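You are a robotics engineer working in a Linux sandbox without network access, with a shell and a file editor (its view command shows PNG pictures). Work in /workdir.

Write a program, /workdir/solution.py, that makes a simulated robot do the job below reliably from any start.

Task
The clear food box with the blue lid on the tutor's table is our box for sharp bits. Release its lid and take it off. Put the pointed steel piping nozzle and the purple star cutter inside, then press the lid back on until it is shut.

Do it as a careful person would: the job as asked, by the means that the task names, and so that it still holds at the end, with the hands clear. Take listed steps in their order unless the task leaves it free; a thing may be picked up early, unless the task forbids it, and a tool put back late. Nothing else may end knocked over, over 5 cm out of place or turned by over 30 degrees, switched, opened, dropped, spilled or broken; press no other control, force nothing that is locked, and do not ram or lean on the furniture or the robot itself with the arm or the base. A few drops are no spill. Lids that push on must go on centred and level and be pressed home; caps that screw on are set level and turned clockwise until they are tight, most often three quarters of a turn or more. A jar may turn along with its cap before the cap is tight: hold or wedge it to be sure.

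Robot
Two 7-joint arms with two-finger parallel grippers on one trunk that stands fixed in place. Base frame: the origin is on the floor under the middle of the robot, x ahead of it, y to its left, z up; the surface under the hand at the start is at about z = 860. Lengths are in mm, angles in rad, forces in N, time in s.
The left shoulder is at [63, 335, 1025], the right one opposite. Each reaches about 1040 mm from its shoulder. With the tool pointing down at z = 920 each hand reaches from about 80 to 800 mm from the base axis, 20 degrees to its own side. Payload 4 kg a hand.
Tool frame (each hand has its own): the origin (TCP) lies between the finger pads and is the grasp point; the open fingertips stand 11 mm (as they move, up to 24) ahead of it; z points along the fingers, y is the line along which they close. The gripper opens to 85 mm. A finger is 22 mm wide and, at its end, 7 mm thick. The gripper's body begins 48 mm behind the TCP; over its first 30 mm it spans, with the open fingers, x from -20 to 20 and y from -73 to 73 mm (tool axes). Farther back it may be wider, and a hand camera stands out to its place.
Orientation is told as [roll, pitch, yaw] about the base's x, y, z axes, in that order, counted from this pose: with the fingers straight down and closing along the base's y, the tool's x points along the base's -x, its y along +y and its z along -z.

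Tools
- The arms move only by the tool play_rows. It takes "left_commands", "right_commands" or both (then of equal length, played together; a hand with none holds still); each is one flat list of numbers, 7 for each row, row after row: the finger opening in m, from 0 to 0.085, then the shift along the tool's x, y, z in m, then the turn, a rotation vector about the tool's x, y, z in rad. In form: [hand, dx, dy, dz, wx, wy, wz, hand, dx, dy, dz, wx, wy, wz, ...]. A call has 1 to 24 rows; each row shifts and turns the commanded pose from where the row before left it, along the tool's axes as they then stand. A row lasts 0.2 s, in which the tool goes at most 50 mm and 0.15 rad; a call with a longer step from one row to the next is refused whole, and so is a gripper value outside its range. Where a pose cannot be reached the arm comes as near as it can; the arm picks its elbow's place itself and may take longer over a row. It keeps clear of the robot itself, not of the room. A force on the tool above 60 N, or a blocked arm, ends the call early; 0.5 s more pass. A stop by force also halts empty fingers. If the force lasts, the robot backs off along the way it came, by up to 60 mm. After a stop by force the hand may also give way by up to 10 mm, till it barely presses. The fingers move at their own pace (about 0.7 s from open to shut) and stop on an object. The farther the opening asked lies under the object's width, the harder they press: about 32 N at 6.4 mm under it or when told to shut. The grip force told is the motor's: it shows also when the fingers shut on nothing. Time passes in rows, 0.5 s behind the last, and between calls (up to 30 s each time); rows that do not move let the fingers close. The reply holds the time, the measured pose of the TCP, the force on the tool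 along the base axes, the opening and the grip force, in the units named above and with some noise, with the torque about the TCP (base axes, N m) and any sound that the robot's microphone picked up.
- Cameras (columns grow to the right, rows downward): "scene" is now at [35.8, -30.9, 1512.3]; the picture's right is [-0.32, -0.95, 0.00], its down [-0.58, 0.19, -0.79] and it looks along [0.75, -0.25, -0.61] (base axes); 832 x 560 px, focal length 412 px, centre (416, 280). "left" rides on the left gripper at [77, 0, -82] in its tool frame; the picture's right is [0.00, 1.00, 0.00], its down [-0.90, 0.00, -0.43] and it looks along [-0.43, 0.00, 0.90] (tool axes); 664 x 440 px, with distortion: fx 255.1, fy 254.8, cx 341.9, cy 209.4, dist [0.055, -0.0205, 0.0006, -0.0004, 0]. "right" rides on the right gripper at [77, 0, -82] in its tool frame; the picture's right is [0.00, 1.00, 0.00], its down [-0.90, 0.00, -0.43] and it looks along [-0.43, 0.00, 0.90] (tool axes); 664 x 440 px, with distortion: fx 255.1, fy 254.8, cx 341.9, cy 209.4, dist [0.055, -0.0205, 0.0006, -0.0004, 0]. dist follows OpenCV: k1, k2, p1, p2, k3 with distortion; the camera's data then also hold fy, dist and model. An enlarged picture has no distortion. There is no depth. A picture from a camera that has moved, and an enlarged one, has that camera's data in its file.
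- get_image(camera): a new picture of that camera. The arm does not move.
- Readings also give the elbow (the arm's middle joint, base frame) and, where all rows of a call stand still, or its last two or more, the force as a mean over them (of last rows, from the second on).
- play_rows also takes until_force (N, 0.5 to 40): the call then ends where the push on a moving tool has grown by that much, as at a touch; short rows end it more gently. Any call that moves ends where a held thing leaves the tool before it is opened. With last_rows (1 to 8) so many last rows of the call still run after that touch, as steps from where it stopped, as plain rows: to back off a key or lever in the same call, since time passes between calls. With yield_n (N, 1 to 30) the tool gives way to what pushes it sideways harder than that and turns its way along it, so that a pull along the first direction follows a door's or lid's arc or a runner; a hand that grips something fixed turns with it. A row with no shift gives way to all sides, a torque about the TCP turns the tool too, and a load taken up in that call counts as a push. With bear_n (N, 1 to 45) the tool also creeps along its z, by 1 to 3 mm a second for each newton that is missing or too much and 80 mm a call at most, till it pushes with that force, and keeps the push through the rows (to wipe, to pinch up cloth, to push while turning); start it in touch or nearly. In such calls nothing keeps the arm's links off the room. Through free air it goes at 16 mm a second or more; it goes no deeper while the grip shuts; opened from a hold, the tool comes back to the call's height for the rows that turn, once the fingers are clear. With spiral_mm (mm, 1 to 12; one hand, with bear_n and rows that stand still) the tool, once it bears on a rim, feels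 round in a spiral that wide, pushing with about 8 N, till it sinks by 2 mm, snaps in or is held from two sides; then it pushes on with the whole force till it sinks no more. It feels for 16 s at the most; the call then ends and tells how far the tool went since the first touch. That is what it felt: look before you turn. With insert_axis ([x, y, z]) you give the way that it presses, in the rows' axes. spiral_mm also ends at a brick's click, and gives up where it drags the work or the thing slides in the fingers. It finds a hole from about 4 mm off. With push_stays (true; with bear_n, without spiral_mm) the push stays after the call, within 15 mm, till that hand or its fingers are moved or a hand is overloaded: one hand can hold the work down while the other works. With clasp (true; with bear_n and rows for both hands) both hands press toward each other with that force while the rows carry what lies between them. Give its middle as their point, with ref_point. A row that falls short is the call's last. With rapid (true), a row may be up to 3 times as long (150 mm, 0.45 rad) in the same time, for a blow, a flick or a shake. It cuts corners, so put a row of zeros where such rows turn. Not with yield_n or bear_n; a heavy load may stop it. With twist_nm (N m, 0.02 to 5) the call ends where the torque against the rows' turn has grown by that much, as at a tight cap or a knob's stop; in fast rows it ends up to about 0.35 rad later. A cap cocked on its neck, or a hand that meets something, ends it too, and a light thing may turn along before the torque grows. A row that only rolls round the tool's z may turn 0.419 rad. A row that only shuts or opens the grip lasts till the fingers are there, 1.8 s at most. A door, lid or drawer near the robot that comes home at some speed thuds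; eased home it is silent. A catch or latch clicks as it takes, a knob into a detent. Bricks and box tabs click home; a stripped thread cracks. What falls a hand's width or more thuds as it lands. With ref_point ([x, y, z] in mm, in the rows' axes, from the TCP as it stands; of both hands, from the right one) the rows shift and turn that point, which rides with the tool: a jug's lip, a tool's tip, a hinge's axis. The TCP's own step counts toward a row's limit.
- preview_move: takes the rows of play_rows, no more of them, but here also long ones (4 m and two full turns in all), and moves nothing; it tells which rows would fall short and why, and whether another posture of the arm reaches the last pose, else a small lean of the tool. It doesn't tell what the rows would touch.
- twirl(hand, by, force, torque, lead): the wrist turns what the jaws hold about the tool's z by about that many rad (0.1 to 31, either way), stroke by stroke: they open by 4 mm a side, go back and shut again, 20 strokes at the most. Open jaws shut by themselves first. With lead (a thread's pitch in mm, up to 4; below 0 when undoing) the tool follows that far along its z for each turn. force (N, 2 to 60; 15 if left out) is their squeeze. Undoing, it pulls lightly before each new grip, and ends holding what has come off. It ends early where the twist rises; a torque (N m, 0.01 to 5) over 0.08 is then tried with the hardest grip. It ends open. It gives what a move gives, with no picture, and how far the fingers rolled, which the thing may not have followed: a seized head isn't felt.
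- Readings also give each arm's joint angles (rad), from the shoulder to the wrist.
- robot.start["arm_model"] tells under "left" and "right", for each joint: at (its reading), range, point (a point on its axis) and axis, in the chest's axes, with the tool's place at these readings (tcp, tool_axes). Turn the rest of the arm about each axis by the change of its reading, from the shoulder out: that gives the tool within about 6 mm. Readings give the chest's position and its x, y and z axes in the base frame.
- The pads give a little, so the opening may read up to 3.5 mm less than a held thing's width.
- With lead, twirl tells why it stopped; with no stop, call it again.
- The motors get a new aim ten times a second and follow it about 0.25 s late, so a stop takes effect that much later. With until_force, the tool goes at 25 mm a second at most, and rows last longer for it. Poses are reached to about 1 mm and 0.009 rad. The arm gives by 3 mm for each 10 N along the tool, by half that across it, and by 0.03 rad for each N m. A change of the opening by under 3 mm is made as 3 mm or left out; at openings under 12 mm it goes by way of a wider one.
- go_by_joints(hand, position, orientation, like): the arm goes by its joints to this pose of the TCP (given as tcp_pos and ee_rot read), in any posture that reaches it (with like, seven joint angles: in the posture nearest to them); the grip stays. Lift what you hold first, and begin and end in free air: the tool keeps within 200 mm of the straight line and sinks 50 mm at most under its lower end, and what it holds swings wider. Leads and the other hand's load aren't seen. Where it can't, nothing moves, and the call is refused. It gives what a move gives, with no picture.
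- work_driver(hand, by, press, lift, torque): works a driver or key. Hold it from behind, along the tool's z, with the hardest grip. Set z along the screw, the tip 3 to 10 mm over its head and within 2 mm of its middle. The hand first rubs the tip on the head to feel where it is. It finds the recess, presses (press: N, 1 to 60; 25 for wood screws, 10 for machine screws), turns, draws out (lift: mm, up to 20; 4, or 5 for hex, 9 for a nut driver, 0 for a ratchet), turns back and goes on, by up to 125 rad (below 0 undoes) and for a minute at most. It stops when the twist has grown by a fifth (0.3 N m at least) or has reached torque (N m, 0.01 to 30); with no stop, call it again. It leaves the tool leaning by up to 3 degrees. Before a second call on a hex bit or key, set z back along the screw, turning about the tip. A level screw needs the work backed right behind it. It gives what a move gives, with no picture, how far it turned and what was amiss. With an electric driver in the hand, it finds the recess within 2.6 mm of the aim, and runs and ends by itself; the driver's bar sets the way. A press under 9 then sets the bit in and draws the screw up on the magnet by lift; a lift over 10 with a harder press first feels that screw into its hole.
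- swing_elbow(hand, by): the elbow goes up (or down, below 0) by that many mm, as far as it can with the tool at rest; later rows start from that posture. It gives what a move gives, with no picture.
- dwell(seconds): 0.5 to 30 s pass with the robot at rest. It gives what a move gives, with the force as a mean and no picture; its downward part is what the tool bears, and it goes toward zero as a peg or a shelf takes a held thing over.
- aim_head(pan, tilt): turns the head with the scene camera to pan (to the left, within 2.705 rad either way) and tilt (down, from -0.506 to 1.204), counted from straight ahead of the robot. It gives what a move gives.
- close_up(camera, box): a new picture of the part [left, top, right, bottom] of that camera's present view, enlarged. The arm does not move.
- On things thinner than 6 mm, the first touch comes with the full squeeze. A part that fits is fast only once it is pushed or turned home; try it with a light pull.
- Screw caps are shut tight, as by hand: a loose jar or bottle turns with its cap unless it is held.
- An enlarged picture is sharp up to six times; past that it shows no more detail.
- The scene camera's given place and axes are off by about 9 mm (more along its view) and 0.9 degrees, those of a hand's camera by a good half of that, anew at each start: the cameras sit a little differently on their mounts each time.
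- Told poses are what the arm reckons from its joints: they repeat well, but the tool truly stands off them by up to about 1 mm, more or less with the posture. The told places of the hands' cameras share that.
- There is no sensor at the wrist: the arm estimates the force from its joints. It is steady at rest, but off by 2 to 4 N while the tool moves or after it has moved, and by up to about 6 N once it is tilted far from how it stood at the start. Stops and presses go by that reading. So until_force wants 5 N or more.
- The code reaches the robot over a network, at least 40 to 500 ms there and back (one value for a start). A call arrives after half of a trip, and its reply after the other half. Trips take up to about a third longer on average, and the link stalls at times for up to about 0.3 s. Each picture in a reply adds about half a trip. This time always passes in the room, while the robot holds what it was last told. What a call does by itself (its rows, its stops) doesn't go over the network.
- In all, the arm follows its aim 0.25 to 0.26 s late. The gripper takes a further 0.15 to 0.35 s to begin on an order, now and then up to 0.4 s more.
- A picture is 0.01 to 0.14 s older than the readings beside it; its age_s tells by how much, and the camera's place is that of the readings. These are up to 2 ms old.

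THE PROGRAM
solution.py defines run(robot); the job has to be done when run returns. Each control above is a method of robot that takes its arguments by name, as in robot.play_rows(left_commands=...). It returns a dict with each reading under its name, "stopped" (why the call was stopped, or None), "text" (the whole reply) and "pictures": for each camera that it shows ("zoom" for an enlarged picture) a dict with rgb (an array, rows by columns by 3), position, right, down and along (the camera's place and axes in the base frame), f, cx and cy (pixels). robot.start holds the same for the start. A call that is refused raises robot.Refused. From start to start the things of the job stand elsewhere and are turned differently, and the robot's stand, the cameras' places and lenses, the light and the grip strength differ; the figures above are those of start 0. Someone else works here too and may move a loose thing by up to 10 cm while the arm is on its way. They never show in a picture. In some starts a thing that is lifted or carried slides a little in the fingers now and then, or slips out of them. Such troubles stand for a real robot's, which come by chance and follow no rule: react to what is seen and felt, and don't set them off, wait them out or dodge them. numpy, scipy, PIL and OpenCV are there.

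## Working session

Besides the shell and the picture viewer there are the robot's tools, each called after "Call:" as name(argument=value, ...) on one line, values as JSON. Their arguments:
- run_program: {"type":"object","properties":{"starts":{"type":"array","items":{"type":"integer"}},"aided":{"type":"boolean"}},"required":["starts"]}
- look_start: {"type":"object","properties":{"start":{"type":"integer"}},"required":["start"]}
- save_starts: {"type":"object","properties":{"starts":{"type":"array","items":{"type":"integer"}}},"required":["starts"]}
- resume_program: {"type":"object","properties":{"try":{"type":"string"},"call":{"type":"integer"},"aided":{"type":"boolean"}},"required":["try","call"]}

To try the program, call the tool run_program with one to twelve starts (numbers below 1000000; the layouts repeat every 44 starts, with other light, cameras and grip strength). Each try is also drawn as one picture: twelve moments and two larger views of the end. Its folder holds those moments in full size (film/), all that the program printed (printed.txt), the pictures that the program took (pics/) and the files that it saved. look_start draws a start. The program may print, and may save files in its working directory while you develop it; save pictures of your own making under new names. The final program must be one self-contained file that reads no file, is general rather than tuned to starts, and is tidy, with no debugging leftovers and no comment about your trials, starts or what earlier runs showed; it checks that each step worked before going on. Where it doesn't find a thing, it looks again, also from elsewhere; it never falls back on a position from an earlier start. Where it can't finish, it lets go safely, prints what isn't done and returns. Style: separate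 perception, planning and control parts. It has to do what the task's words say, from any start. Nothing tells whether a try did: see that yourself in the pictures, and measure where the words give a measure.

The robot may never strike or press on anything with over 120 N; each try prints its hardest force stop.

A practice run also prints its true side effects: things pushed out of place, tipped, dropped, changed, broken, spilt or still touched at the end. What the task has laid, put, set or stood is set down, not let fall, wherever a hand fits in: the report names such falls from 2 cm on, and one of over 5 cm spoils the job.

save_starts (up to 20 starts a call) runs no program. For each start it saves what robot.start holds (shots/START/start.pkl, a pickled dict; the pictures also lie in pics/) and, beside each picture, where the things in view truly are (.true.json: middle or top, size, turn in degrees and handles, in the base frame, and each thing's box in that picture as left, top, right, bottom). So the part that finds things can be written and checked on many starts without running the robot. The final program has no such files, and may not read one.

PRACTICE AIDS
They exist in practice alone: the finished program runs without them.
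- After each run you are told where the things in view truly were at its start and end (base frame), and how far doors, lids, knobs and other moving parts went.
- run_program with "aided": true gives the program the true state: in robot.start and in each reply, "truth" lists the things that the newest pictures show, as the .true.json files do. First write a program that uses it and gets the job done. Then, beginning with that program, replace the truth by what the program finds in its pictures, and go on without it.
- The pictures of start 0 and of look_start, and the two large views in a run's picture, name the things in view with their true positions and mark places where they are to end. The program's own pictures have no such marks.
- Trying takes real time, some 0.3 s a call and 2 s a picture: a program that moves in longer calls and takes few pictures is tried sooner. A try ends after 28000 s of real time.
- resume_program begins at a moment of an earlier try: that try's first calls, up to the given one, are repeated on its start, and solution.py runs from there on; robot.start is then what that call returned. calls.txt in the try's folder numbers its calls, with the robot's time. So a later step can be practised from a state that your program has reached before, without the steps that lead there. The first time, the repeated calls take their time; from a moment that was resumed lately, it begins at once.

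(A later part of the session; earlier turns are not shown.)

```bash
cd /workdir && cat src/c_planning.py; cat dev/debug.py build.sh
```

```text
# =====================================================================================
# Planning
# =====================================================================================

WIDE_OPEN = 85.0
WRIST_BEHIND_TCP = 309.5
STOWED = np.array([-0.7, 0.1, 0.0, 1.2, 0.0, 1.7, 0.0])
CARRY_Z = 84.0
PINCH_DIP = 0.6
LID_JAWS = 29.0


class Arm:
    """The kinematics of one arm, for many postures at a time."""

    def __init__(self, start, hand):
        model = start['arm_model'][hand]
        chest = pose(start['chest position'], np.array(start['chest axes']).T)
        self.at, self.range = np.array(model['at']), np.array(model['range'])
        self.points = apply(chest, np.array(model['point']))
        axes = np.array(model['axis']) @ chest[:3, :3].T
        self.axes = axes / np.linalg.norm(axes, axis=1, keepdims=True)
        self.cross = np.cross(np.eye(3), self.axes[:, None])
        self.tool = chest @ pose(model['tcp'], np.array(model['tool_axes']).T)
        self.shoulder = np.r_[self.points[0, :2], self.points[1, 2]]

    def forward(self, postures):
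        """The tool's poses, and a point on each joint's axis with that axis."""
        T = np.tile(np.eye(4), (len(postures), 1, 1))
        joint = T.copy()
        points, axes = [], []
        for point, axis, cross, angle in zip(self.points, self.axes, self.cross, (postures - self.at).T):
            points.append(T[:, :3, :3] @ point + T[:, :3, 3])
            axes.append(T[:, :3, :3] @ axis)
            angle = angle[:, None, None]
            joint[:, :3, :3] = np.eye(3) + np.sin(angle) * cross + (1 - np.cos(angle)) * (cross @ cross)
            joint[:, :3, 3] = point - joint[:, :3, :3] @ point
            T = T @ joint
        return T @ self.tool, np.stack(points, 1), np.stack(axes, 1)

    def track(self, postures, goals, rounds, free=np.ones(7)):
        """Least joint motion towards the goals. Returns the postures and which ones got there."""
        for _ in range(rounds):
            tools, points, axes = self.forward(postures)
            turns = Rotation.from_matrix(goals[:, :3, :3] @ tools[:, :3, :3].swapaxes(1, 2)).as_rotvec()
            errors = np.hstack([(goals - tools)[:, :3, 3] / 300, turns])
            slopes = np.concatenate([np.cross(axes, tools[:, None, :3, 3] - points) / 300, axes], 2)
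            slopes *= free[:, None]
            damped = slopes.swapaxes(1, 2) @ slopes + 1e-3 * np.eye(6)
            steps = (slopes @ np.linalg.solve(damped, errors[..., None]))[..., 0]
            postures = postures + steps / np.maximum(1, np.abs(steps).max(1, keepdims=True) / 0.5)
        return postures, np.linalg.norm(errors, axis=1) < 0.01

    def postures_for(self, goals):
        """Six postures for each goal: three places of the elbow, the wrist either way round."""
        toward = wrist_of(goals) - self.shoulder
        seeds = np.tile([0, 0.5, 0, 1.3, 0, 1.1, 0], (len(goals), 3, 1))
        seeds[..., 0] = np.arctan2(toward[:, 1], toward[:, 0])[:, None] * self.axes[0, 2]
        seeds[..., 2] = [-0.5, 0, 0.5]
        seeds, goals = seeds.reshape(-1, 7), np.repeat(goals, 3, 0)
        roll = self.forward(seeds)[0][:, :3, :3].swapaxes(1, 2) @ goals[:, :3, :3]
        seeds[:, 6] = np.arctan2(roll[:, 1, 0] - roll[:, 0, 1], roll[:, 0, 0] + roll[:, 1, 1])
        seeds[:, 6] *= np.sign(self.axes[6] @ self.tool[:3, 2])
        postures = self.track(seeds, goals, 18, free=np.array([1, 1, 0, 1, 1, 1, 1]))[0]
        flipped = postures * [1, 1, 1, 1, 1, -1, 1] + [0, 0, 0, 0, np.pi, 0, np.pi]
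        return (np.stack([postures, flipped], 1).reshape(-1, 6, 7) + np.pi) % (2 * np.pi) - np.pi

    def links(self, postures):
        """Middles of balls that fill the upper arm and the forearm."""
        points = self.forward(postures.reshape(-1, 7))[1]
        share = np.linspace(0, 1, 6)[:, None]
        balls = [points[:, None, a] * (1 - share) + points[:, None, b] * share for a, b in [(2, 3), (3, 5)]]
        return np.concatenate(balls, 1).reshape(*postures.shape[:-1], -1, 3)

    def strain(self, paths):
        """How awkward each path of postures is; endless where it comes to a joint's stop."""
        slack = np.minimum(paths - self.range[:, 0], self.range[:, 1] - paths).min((1, 2))
        wrist_bend = np.abs(paths[..., 5]).min(1)
        travel = np.abs(np.diff(paths, axis=1)).sum((1, 2))
        cost = (2 * np.exp(-slack / 0.15) + 1.5 * np.exp(-wrist_bend / 0.15) + 0.04 * travel
                + 0.2 * np.abs(paths[..., 2]).max(1))
        return np.where(slack > 0.07, cost, np.inf)


def wrist_of(tools):
    return tools[..., :3, 3] - WRIST_BEHIND_TCP * tools[..., :3, 2]


def fingertip_ahead(opening):
    return np.sqrt(57 ** 2 - (opening / 2 - 6) ** 2) - 32.7


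def hand_balls(opening):
    """The gripper, its camera and the wrist, as rows of x, y, z and radius in the tool's frame."""
    half, tip = opening / 2, fingertip_ahead(opening)
    rungs = [(11, half, half + 7, tip), (11, half, half + 7, tip - 7)]
    rungs += [(11 + 3 * (back > 30), half, half + 13.5, tip - back) for back in (12, 19, 26, 33, 40)]
    rungs += [(14, half + 4, half + 23, tip - 45), (19, half + 6, half + 32.5, tip - 50),
              (19, 30, half / 2 + 50, tip / 2 - 60), (19, 30, max(66, half + 28), -70), (19, 30, 58, -92)]
    finger = np.vstack([cuboid([-x, 0, x], [inner, outer], [z]) for x, inner, outer, z in rungs])
    points = np.vstack([finger, finger * [1, -1, 1],
                        filled((-20, 20), (-30, 30), (-92, -48), 22),
                        filled((64, 97), (-14, 14), (-119, -80), 20),
                        filled((-55, -30), (-20, 20), (-126, -87), 25),
                        filled((40, 78), (-46, 46), (-173, -139), 35)])
    wrist = [[0, 0, -z, 42 + 6 * (z > 180)] for z in (125, 160, 200, 240, 280, 310)]
    return np.vstack([np.pad(points, ((0, 0), (0, 1))), wrist])


def body_balls(name, scene):
    """A carried thing, in its own frame."""
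    if name == 'lid':
        points = np.vstack([filled((-70, 70), (-49, 49), (0, 17), 18),
                            filled((-86, 86), (-25, 25), (-10, 10), 22)])
    elif name == 'star':
        points = np.vstack(TIPPED_STAR_SHAPE if name in scene.tipped else STAR_SHAPE)
    elif name in scene.tipped:
        points = np.vstack([cuboid([-14, 8], [-11, 11], [0, 22]), cuboid([30], [-5, 5], [0, 12])])
    else:
        points = np.vstack([rounded_outline(12, 12, 12, z, 2) for z in (0, 25)] + [[0, 0, 46]])
    return np.pad(points, ((0, 0), (0, 1)))


def slab(half_length, half_width, radius, low, high, x=0.0):
    def distance(points):
        side = rounded_distance(points - np.float32([x, 0, 0]), half_length, half_width, radius)
        cap = np.maximum(points[..., 2] - high, low - points[..., 2])
        return np.hypot(np.maximum(side, 0), np.maximum(cap, 0)) + np.minimum(np.maximum(side, cap), 0)
    return distance


def drum(radius, high):
    return slab(radius, radius, radius, -50, high)


def box_walls(points):
    """Distance to everything under the rim that is not the inside of the open box."""
    flare = 6 * np.clip(points[..., 2] / RIM_Z, 0, 1)
    side, cap = flare - rounded_distance(points, 69, 32.5, 17), points[..., 2] - RIM_Z
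    return np.hypot(np.maximum(side, 0), np.maximum(cap, 0)) + np.minimum(np.maximum(side, cap), 0)


def obstacles(scene, other_arm=None):
    """For each thing: its pose, the distance functions of its parts, and the berth it is given."""
    standing = [drum(12, 6), drum(10.5, 18), drum(8.5, 44)]
    nozzle = [slab(23, 12, 8, -50, 24, x=8)] if 'nozzle' in scene.tipped else standing
    star = slab(STAR_RADIUS, 10, 1, -50, 50) if 'star' in scene.tipped else drum(STAR_RADIUS, STAR_HEIGHT)
    things = {
        'table': (scene.table, [lambda points: points[..., 2]], 0),
        'rail': (scene.table, [slab(14, 510, 0, -50, 88, x=-290), slab(40, 125, 0, -50, 30, x=-240),
                               slab(24, 125, 0, -50, 75, x=-256)], 12),
        'trunk': (shift(x=-40), [slab(140, 130, 60, 0, 1700)], 0),
        'cake': (scene.cake, [drum(122, 20), drum(102, 190), drum(70, 265)], 14),
        'cookie': (scene.cookie, [drum(36, 9)], 4),
        'box': (scene.box, [slab(74, 38, 20, -50, 28), slab(81, 45, 25, 28, RIM_Z)], 2),
        'walls': (scene.box, [box_walls], 0),
        'lid': (scene.lid, [slab(86, 49, 27, -10, 17)], 2),
        'star': (scene.star, [star], 2),
        'nozzle': (scene.nozzle, nozzle, 2),
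    }
    if other_arm is not None:
        balls = [lambda points, ball=ball: np.linalg.norm(points - ball[:3], axis=-1) - ball[3]
                 for ball in other_arm]
        things['arm'] = (pose(), balls, 10)
    return {name: entry for name, entry in things.items() if entry[0] is not None}


def clearances(things, middles, radii):
    """For each thing, the room left between it and each set of balls. middles: sets x balls x 3."""
    rooms = []
    for T, parts, berth in things:
        local = apply(inverse(T).astype(np.float32), middles.astype(np.float32).reshape(-1, 3))
        distance = np.min([part(local) for part in parts], 0).reshape(middles.shape[:2])
        rooms.append((distance - radii).min(1) - berth)
    return np.array(rooms)


def swept(tools, balls):
    """The balls of a body at each of its poses. tools: sets x poses x 4 x 4."""
    middles = balls[:, :3] @ tools[..., :3, :3].swapaxes(-1, -2) + tools[..., None, :3, 3]
    return middles.reshape(len(tools), -1, 3), np.tile(balls[:, 3], tools.shape[1])


@dataclass
class Leg:
    """One straight stretch of a route."""
    opening: float
    near: tuple = ()
    steps: int = 2
    loaded: bool = False
    in_box: bool = False


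@dataclass
class Plan:
    hand: str
    poses: np.ndarray
    postures: np.ndarray
    cost: float
    choice: int
    grip: np.ndarray = None
    spot: np.ndarray = None


@dataclass
class Grips:
    """The ways to take a thing, in its own frame.

    Each way has four tool poses: to look from, close by, gripping, and drawn back after letting
    go. turns are the turns that leave the thing looking the same.
    """
    ways: np.ndarray
    costs: np.ndarray
    turns: np.ndarray
    opening: float
    width: float
    release: float


def top_grips(contact, overlap, headings, symmetry, opening, width, tilts, look_rolls=(0.0,)):
    """Grips from above, leaning about the line along which the fingers close."""
    ways, costs = [], []
    for heading, tilt, roll in itertools.product(headings, tilts, look_rolls):
        tool = shift(*contact) @ aim(heading, np.pi / 2 - tilt) @ shift(z=overlap - fingertip_ahead(width))
        ways.append([tool @ shift(z=-100) @ turn(z=roll), tool @ shift(z=-50), tool, raised(tool, CARRY_Z)])
        costs.append(5 * tilt ** 2 - 0.4 * tilt)
    turns = np.array([turn(z=k * 2 * np.pi / symmetry) for k in range(symmetry)])
    return Grips(np.array(ways), np.array(costs), turns, opening, width, width + 6)


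def pinch_pose(roll):
    """The tool across the lid's long edge: one finger under the skirt, one on the rim."""
    tool = shift(y=-LID_HALF_WIDTH) @ aim(np.pi / 2, PINCH_DIP) @ shift(x=10, z=-20)
    return tool @ turn(z=roll)


def grips_for(name, scene):
    tilts = np.array([-0.45, -0.3, -0.15, 0, 0.15, 0.25, 0.35, 0.45, 0.55])
    both_ways, stereo = (0, np.pi), (-0.9, 0.9)
    if name == 'star' and name in scene.tipped:
        return top_grips((0, 0, 33), 9, both_ways, 2, 42, STAR_HEIGHT, tilts)
    if name == 'star':
        between_two_tips = (STAR_RADIUS * np.cos(STAR_PITCH), 0, 14)
        return top_grips(between_two_tips, 4.5, both_ways, 5, 70, 52, tilts)
    if name == 'nozzle' and name in scene.tipped:
        return top_grips((0, 0, 10), 5.5, both_ways, 1, 40, 19, tilts[1:-2] * 0.8, stereo)
    if name == 'nozzle':
        return top_grips((0, 0, 22), 0, (0,), 18, 38, 15, tilts, stereo)
    ways = []
    for roll in (-np.pi / 2, np.pi / 2):
        tool = pinch_pose(roll)
        beside = shift(y=-20, z=2) @ tool
        ways.append([beside @ shift(z=-75), beside, tool, beside])
    return Grips(np.array(ways), np.zeros(2), np.array([turn(), turn(z=np.pi)]), 22, 21, 22)


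class Planner:
    """Chooses, for each step, a hand and a route that it can reach and that keeps clear."""

    def __init__(self, start, posture_of):
        self.arms = {hand: Arm(start, hand) for hand in HANDS}
        self.posture_of = posture_of

    def crowding(self, hand, routes, legs, things, load=None):
        """How tight each route is for the hand and its load; endless if it collides or is too far."""
        stretch = np.linalg.norm(wrist_of(routes) - self.arms[hand].shoulder, axis=-1)
        costs = np.exp((np.minimum(stretch.max(1), 730) - 722) / 14)
        costs[(stretch.max(1) > 727) | (stretch.min(1) < 275)] = np.inf
        for k, leg in enumerate(legs):
            open_ = np.flatnonzero(np.isfinite(costs))
            if not len(open_):
                break
            tools = stations(routes[open_, k], routes[open_, k + 1], leg.steps)
            skipped = (*leg.near, 'box' if leg.in_box else 'walls')
            around = [entry for name, entry in things.items() if name not in skipped]
            room = clearances(around, *swept(tools, hand_balls(leg.opening)))
            if leg.loaded:
                balls, in_tool = load
                beside = [entry for name, entry in things.items() if name not in (*skipped, 'table')]
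                room = np.vstack([room, clearances(beside, *swept(tools @ in_tool[open_, None], balls))])
            costs[open_] += np.where(room.min(0) < 0, np.inf, np.exp(-np.abs(room) / 5).sum(0))
        return costs

    def choose(self, hand, routes, costs, legs, things, load=None, from_here=False):
        """The best route that the arm can follow, or None. The cheap ones are tried first."""
        arm, now = self.arms[hand], self.posture_of(hand)
        order = np.argsort(costs)[:min(np.isfinite(costs).sum(), 600)]
        around = [things[name] for name in ('table', 'rail', 'trunk', 'cake', 'arm') if name in things]
        for batch in np.split(order, range(60, len(order), 60)):
            batch_load = load and (load[0], load[1][batch])
            totals = costs[batch] + self.crowding(hand, routes[batch], legs, things, batch_load)
            batch, totals = batch[np.isfinite(totals)], totals[np.isfinite(totals)]
            if not len(batch):
                continue
            postures = np.tile(now, (len(batch), 1, 1))
            if not from_here:
                postures = arm.postures_for(routes[batch, 0])
            batch, totals = (np.repeat(values, postures.shape[1]) for values in (batch, totals))
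            postures, reached = arm.track(postures.reshape(-1, 7), routes[batch, 0], 3)
            path, marks = [postures], [0]
            for k, leg in enumerate(legs):
                for goals in stations(routes[batch, k], routes[batch, k + 1], 2 * leg.steps).swapaxes(0, 1)[1:]:
                    postures, arrived = arm.track(postures, goals, 3)
< truncated lines 306-349 >
...  for name, (T, parts, berth) in things.items():
            things[name] = T, parts, berth + 20
        return best_of(self.choose(hand, routes, costs + self.crowding(hand, routes, legs, things), legs, things)
                       for hand in hands)

    def hold(self, scene, hand):
        """The route on which a hand takes the box low down at one end. spot: where the box then is."""
        routes, costs, boxes = [], [], []
        for end, askew, dip in itertools.product((0, np.pi), np.arange(-4, 5) * 0.05, (0.45, 0.52)):
            fingertips = scene.box @ turn(z=end) @ shift(x=-48) @ turn(z=askew)
            tool = fingertips @ shift(z=16) @ aim(0, dip) @ shift(z=-fingertip_ahead(77))
            routes.append([raised(tool @ shift(z=-85), 35), tool @ shift(z=-65), tool])
            costs.append(6 * abs(askew) + 3 * (dip - 0.45))
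            boxes.append(fingertips @ shift(x=48) @ turn(z=-end))
        legs = [Leg(WIDE_OPEN), Leg(WIDE_OPEN, ('box', 'lid', 'table'), 4)]
        plan = self.choose(hand, np.array(routes), np.array(costs), legs, obstacles(scene))
        return plan and replace(plan, spot=boxes[plan.choice])

    def pinch(self, scene, hand, other_arm):
        """The route on which a hand takes the shut lid by its edge and lifts it."""
        grips = [side @ pinch_pose(roll) for side in (turn(), turn(z=np.pi)) for roll in (-np.pi / 2, np.pi / 2)]
        tools = scene.lid @ np.array(grips)
        routes = np.stack([tools @ shift(z=-80), tools @ shift(z=-45), tools, raised(tools, 35)], 1)
        legs = [Leg(60), Leg(40, ('box', 'lid'), 3), Leg(21, ('box', 'lid'))]
        plan = self.choose(hand, routes, np.zeros(len(grips)), legs, obstacles(scene, other_arm))
        return plan and replace(plan, grip=grips[plan.choice % 2])

    def arm_balls(self, hand, posture):
        """A coarse body of one arm, for the other one to keep clear of."""
        arm = self.arms[hand]
        tool = arm.forward(posture[None])[0][0]
        body = np.array([[0, y, z, 22] for y in (-52, 52) for z in (-5, -35, -65)]
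                        + [[0, 0, -80, 42], [80, 0, -100, 28], [50, -25, -156, 35], [50, 25, -156, 35]]
                        + [[0, 0, -z, 48] for z in (130, 190, 250)], float)
        body[:, :3] = apply(tool, body[:, :3])
        return np.vstack([body, np.pad(arm.links(posture), ((0, 0), (0, 1)), constant_values=55)])

    def opening(self, scene):
        """The plans of the hand that holds the box and of the one that lifts the lid, or None."""
        pairs = []
        for holder, lifter in (HANDS, HANDS[::-1]):
            hold = self.hold(scene, holder)
            if hold:
                held = replace(scene, box=hold.spot, lid=raised(hold.spot, LID_SHUT_Z))
                pinch = self.pinch(held, lifter, self.arm_balls(holder, hold.postures[-1]))
                if pinch:
                    pairs.append((hold, pinch))
        return min(pairs, key=lambda pair: pair[0].cost + pair[1].cost, default=None)

    def transfer(self, scene, name, spots, spot_costs, to_box=False, hands=HANDS, held=None):
        """The route that takes a thing and sets it on one of the spots.

        Its poses: look, close by, grip, lifted, over the spot, set down, drawn back. With held (the
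        tool's pose in the thing's frame) the hand has the thing already and starts where it is.
        """
        grips, thing = grips_for(name, scene), getattr(scene, name)
        if held is not None:
            way = grips.ways[np.abs(grips.ways[:, 2, :3, :3] - held[:3, :3]).sum((1, 2)).argmin()]
            ways = np.array([[held, held, held, way[3] @ inverse(way[2]) @ held]])
            grips = replace(grips, ways=ways, costs=np.zeros(1), turns=np.eye(4)[None])
        things = obstacles(replace(scene, **{name: None}))
        if name == 'lid':
            things = {other: entry for other, entry in things.items()
                      if other not in SHARP_BITS or not over_box(scene, entry[0])}
        from_box = ('box',) if name == 'lid' and over_box(scene, thing, 60) else ()
        onto_box = ('box',) if name == 'lid' and to_box else ()
        in_box = to_box and name != 'lid'
        pick_legs = [Leg(grips.opening, from_box, 2), Leg(grips.opening, ('table', *from_box), 3),
                     Leg(grips.width, ('table', *from_box), 2, True)]
        if held is not None:
            pick_legs = [Leg(grips.width, tuple(set(things) - {'trunk'}), 1)] * 3
        place_legs = [Leg(grips.release, ('table', *onto_box), 3, True, in_box),
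                      Leg(grips.release, ('table', *onto_box), 1, False, in_box)]
        legs = pick_legs + [Leg(grips.width, (), 8, True)] + place_legs

        picks = (thing @ grips.turns)[:, None, None] @ grips.ways[:, :3]
        lifted = raised(picks[:, :, 2:], TABLE_Z + CARRY_Z - thing[2, 3])
        picks = np.concatenate([picks, lifted], 2)
        places = spots[:, None, None] @ grips.ways[:, [2, 2, 3]]
        places[:, :, 0, 2, 3] += TABLE_Z + CARRY_Z - spots[:, None, 2, 3]
        turning = np.arccos(np.clip((thing @ grips.turns)[:, :3, 0] @ spots[:, :3, 0].T, -1, 1))
        body, in_tool = body_balls(name, scene), np.linalg.inv(grips.ways[:, 2])

        def part_costs(hand, parts, part_legs):
            load = body, np.tile(in_tool, (len(parts), 1, 1))
            flat = parts.reshape(-1, *parts.shape[2:])
            return self.crowding(hand, flat, part_legs, things, load).reshape(parts.shape[:2])

        plans = []
        for hand in hands:
            pick_costs = part_costs(hand, picks, pick_legs) + grips.costs
            if not np.isfinite(pick_costs).any():
                continue
            place_costs = part_costs(hand, places[:, :, 1:], [replace(place_legs[0], steps=1, loaded=not in_box)])
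            costs = (pick_costs[:, None] + place_costs + spot_costs[:, None]
                     + np.where(turning < 2.8, 0.2 * turning, np.inf)[..., None])
            side, spot, way = np.unravel_index(np.argsort(costs, axis=None)[:600], costs.shape)
            routes = np.concatenate([picks[side, way], places[spot, way]], 1)
            plan = self.choose(hand, routes, costs[side, spot, way], legs, things,
                               (body, in_tool[way]), held is not None)
            if plan:
                plans.append(replace(plan, grip=grips.ways[way[plan.choice], 2], spot=spots[spot[plan.choice]]))
        return best_of(plans)

    def into_box(self, scene, name, hands=HANDS, held=None):
        """The route into the box; where the hand does not fit down to the floor, as deep as it does."""
        spots, costs = spots_in_box(scene, name)
        for short in (0, 7, 14):
            plan = self.transfer(scene, name, raised(spots, short), costs, True, hands, held)
            if plan:
                return plan
        return None

    def press(self, scene):
        """The route on which shut fingers come down on the middle of the lid."""
        routes, costs = [], []
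        for heading, tilt in itertools.product(np.radians(np.arange(-180, 180, 20)), (0, 0.15, 0.3, 0.45, 0.6)):
            tool = shift(*scene.lid[:3, 3]) @ shift(z=LID_DISH_Z) @ aim(heading, np.pi / 2 - tilt)
            tool = tool @ shift(z=-fingertip_ahead(0))
            routes.append([raised(tool @ shift(z=-85), 20), raised(tool, 20), raised(tool, -5)])
            costs.append(4 * (tilt - 0.15) ** 2)
        routes, legs, things = np.array(routes), [Leg(0), Leg(0, ('box', 'lid'))], obstacles(scene)
        return best_of(self.choose(hand, routes, costs + self.crowding(hand, routes, legs, things), legs, things)
                       for hand in HANDS)


def best_of(plans):
    return min(filter(None, plans), key=lambda plan: plan.cost, default=None)


def over_box(scene, T, margin=0.0):
    """Whether a thing's origin lies within the box's opening, seen from above."""
    return rounded_distance(apply(inverse(scene.box), T[:3, 3]), 75, 39, 20) < margin


def other_hand(hand):
    return HANDS[1 - HANDS.index(hand)]


def lid_is_parked(scene):
    return scene.lid[2, 3] < TABLE_Z + LID_PARKED_Z + 15 and tilt_of(scene.lid) < 0.12


def lid_is_seated(scene, leeway):
    """Whether the lid lies on the box, nowhere more than so much higher than when it is shut."""
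    corners = apply(scene.lid, cuboid([-60, 60], [-35, 35], [0]))
    heights = corners[:, 2] - TABLE_Z - LID_SHUT_Z
    return over_box(scene, scene.lid) and heights.min() > -10 and heights.max() < leeway


def lid_jaws_shift(tool):
    """The shift that keeps the lower finger in its place when the jaws open from the lid's edge."""
    return shift(y=np.sign(tool[2, 1]) * (LID_JAWS - 21) / 2)


def hooking(seat):
    """The lid's poses on its way to a seat: over it, far edge down, drawn snug, near edge down."""
    def hinged(y, z, angle):
        return seat @ shift(y=46 + y, z=z) @ turn(x=-angle) @ shift(y=-46)

    return hinged(3.5, 22, 0.2), hinged(3.5, 2, 0.2), hinged(-1.5, 2, 0.2), hinged(-1.5, 1, 0.03)


def spots_in_box(scene, name):
    """The nozzle goes to an end, which leaves the middle to the star and the wider grip on it."""
    if name == 'lid':
        rows = [(0, 0, LID_RESTING_Z, yaw, 0) for yaw in (0, np.pi)]
    elif name == 'star':
        rows = [(x, y, BOX_FLOOR_Z, side * np.pi / 2 + askew, 0) for x in (-16, -12, -7, 0, 7, 12, 16)
                for y in (-5, 0, 5) for side in (-1, 1) for askew in (-0.12, 0, 0.12)]
    else:
        rows = [(end * x, y, BOX_FLOOR_Z, quarter * np.pi / 2 + askew, abs(50 - x) / 8) for end in (-1, 1)
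                for x in (30, 36, 41, 46, 50) for y in (-14, 0, 14) for quarter in range(4)
                for askew in (-0.35, 0, 0.35)]
    return np.array([scene.box @ upright(*row[:4]) for row in rows]), np.array([row[4] for row in rows], float)


def spots_on_table(scene, name, near=None, keep_free=None):
    """Free places for a thing; the nearer, and the more room they leave around others, the better."""
    thing = getattr(scene, name)
    reach, z = (75, LID_PARKED_Z) if name == 'lid' else (28, 0.0)
    yaws = yaw_of(thing) + np.arange(-3, 4) * 0.35 if name == 'lid' else np.radians(np.arange(0, 360, 45))
    places = apply(scene.table, plane_grid(TABLE_HALF - reach - 30, 35.0).reshape(-1, 3))
    others = obstacles(replace(scene, **{name: None}))
    rooms = {other: clearances([others[other]], places[:, None] + 10 * UP, reach)[0]
             for other in others if other not in ('table', 'walls')}
    costs = np.linalg.norm(places - (thing if near is None else near)[:3, 3], axis=1) / 200
    for other, room in rooms.items():
        wanted = {'star': 70, 'nozzle': 70, 'box': 45 if name == 'lid' else 80, 'cake': 60}.get(other, 15)
        costs += np.where(room < 5, np.inf, 4 * np.maximum(1 - room / wanted, 0))
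    if keep_free is not None:
        low = keep_free[keep_free[:, 2] < TABLE_Z + 70, :2]
        costs[np.linalg.norm(places[:, None, :2] - low, axis=-1).min(1) < reach + 25] = np.inf
    best = np.argsort(costs)[:min(np.isfinite(costs).sum(), 400 // len(yaws))]
    spots = [upright(*place[:2], TABLE_Z + z, yaw) for place in places[best] for yaw in yaws]
    return np.array(spots), np.repeat(costs[best], len(yaws))


# ---- development only
import builtins, time, traceback, sys
np.set_printoptions(suppress=True, precision=1, linewidth=200)
_log = open('log.txt', 'w')
_clock = [0.0]
def log(*a): builtins.print('%6.1f' % _clock[0], *a, file=_log, flush=True)
def print(*a):
    log('PRINT', *a); builtins.print(str(a[0])[:150])
def fmt(T):
    if T is None: return 'None'
    return '(%.1f %.1f %.1f y%.1f t%.1f)' % (*T[:3, 3], np.degrees(yaw_of(T)), np.degrees(tilt_of(T)))
_truth = {}
_NAMES = {'food box': 'box', 'used piping nozzle': 'nozzle', 'star cookie cutter': 'star', 'lid': 'lid'}
_ncall = [0]
_call = Body.call
def call(self, control, **kw):
    reply = _call(self, control, **kw); _clock[0] = reply.get('clock', _clock[0]); _ncall[0] += 1
    T = reply.get('truth')
    if T:
        for t in (T.get('things', T) if isinstance(T, dict) else T):
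            if t['name'] in _NAMES: _truth[_NAMES[t['name']]] = (t['centre'], t.get('yaw'), t.get('tilt'), round(_clock[0]))
    h = kw.get('hand') or next((x for x in HANDS if x + '_commands' in kw), None)
    extra = [l for l in reply['text'].split('\n') if not l.startswith(('left_', 'right_', 'chest', 'head ', 'clock', 'stopped')) and 'allow a turn' not in l and l.strip()]
    if h:
        log('   #%d' % _ncall[0], control[:4], h[0], len(kw.get(h + '_commands', [])) // 7, {k: v for k, v in kw.items() if k in ('until_force', 'bear_n')} or '', reply[h + '_tcp_pos'], reply[h + '_ee_rot'], 'F', reply[h + '_contact_force'], 'gap', reply[h + '_finger_gap'], ('STOP ' + reply['stopped'][:90]) if reply['stopped'] else '', [e[:120] for e in extra] or '')
    return reply
Body.call = call
def wrap(cls, name, show=None):
    f = getattr(cls, name)
    def g(self, *a, **k):
        if show is None: log('>>', name, *[x for x in a if isinstance(x, str)], '#%d' % _ncall[0])
        r = f(self, *a, **k)
        if show: show(self, r, *a, **k)
        return r
    setattr(cls, name, g)
for _n in 'open_box make_room take_lid park_lid lay_lid_down put_lid_on press_lid set_aside put_in let_go search survey set_down'.split(): wrap(Job, _n)
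wrap(Job, 'locate', lambda s, r, name, view: log(' = ', name, view.camera, r and fmt(getattr(s.scene, name)), 'TIPPED' if name in s.scene.tipped else '', 'truth', _truth.get(name)))
wrap(Job, 'lid_in_hand', lambda s, r, hand, grip: log(' =  in hand', step_of(grip @ inverse(r)) * [1, 1, 1, 57.3, 57.3, 57.3], fmt(s.body.tool(hand) @ inverse(r)), _truth.get('lid')))
wrap(Job, 'begin', lambda s, r, *a, **k: log(' -  plan', r.hand, 'cost %.1f' % r.cost, fmt(r.spot), r.postures[0].round(2).tolist(), s.body.posture(r.hand).round(2).tolist()))
_solve = solve_mount
def solve_mount(*a):
    r = _solve(*a); log(' =  mount', step_of(r[0]) * [1, 1, 1, 1000, 1000, 1000], fmt(r[1]), 'misfit %.2f' % r[2], [round(float(s.support), 2) for s in a[0]], _truth.get('lid')); return r
_fit = fit_outline
_spot_box = spot_box
def spot_box(*a):
    r = _spot_box(*a); _supports.append(round(float(r[1]), 2)); return r
def fit_outline(view, image, shape, *a, **k):
    r = _fit(view, image, shape, *a, **k); _supports.append(round(float(r.support), 2)); return r
_supports = []
for _n in ('lid', 'box', 'star'):
    def _show(s, r, *a, _n=_n, **k):
        log('      fit', _n, _supports[-3:]); _supports.clear()
    wrap(Eyes, _n, _show)
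_meet = meeting_point
def meeting_point(rays):
    r = _meet(rays); log('      icing', r[0], '%.1f' % r[1]); return r
_run = run
def run(robot):
    t = time.process_time()
    try: _run(robot)
    except BaseException:
        log(traceback.format_exc()); raise
    log('END cpu %.0f calls %d' % (time.process_time() - t, _ncall[0]))
#!/bin/bash
cd /workdir
cat src/[a-z]_*.py > solution.py
[ "$1" = final ] || cat dev/debug.py "$@" >> solution.py
python -m py_compile solution.py
```

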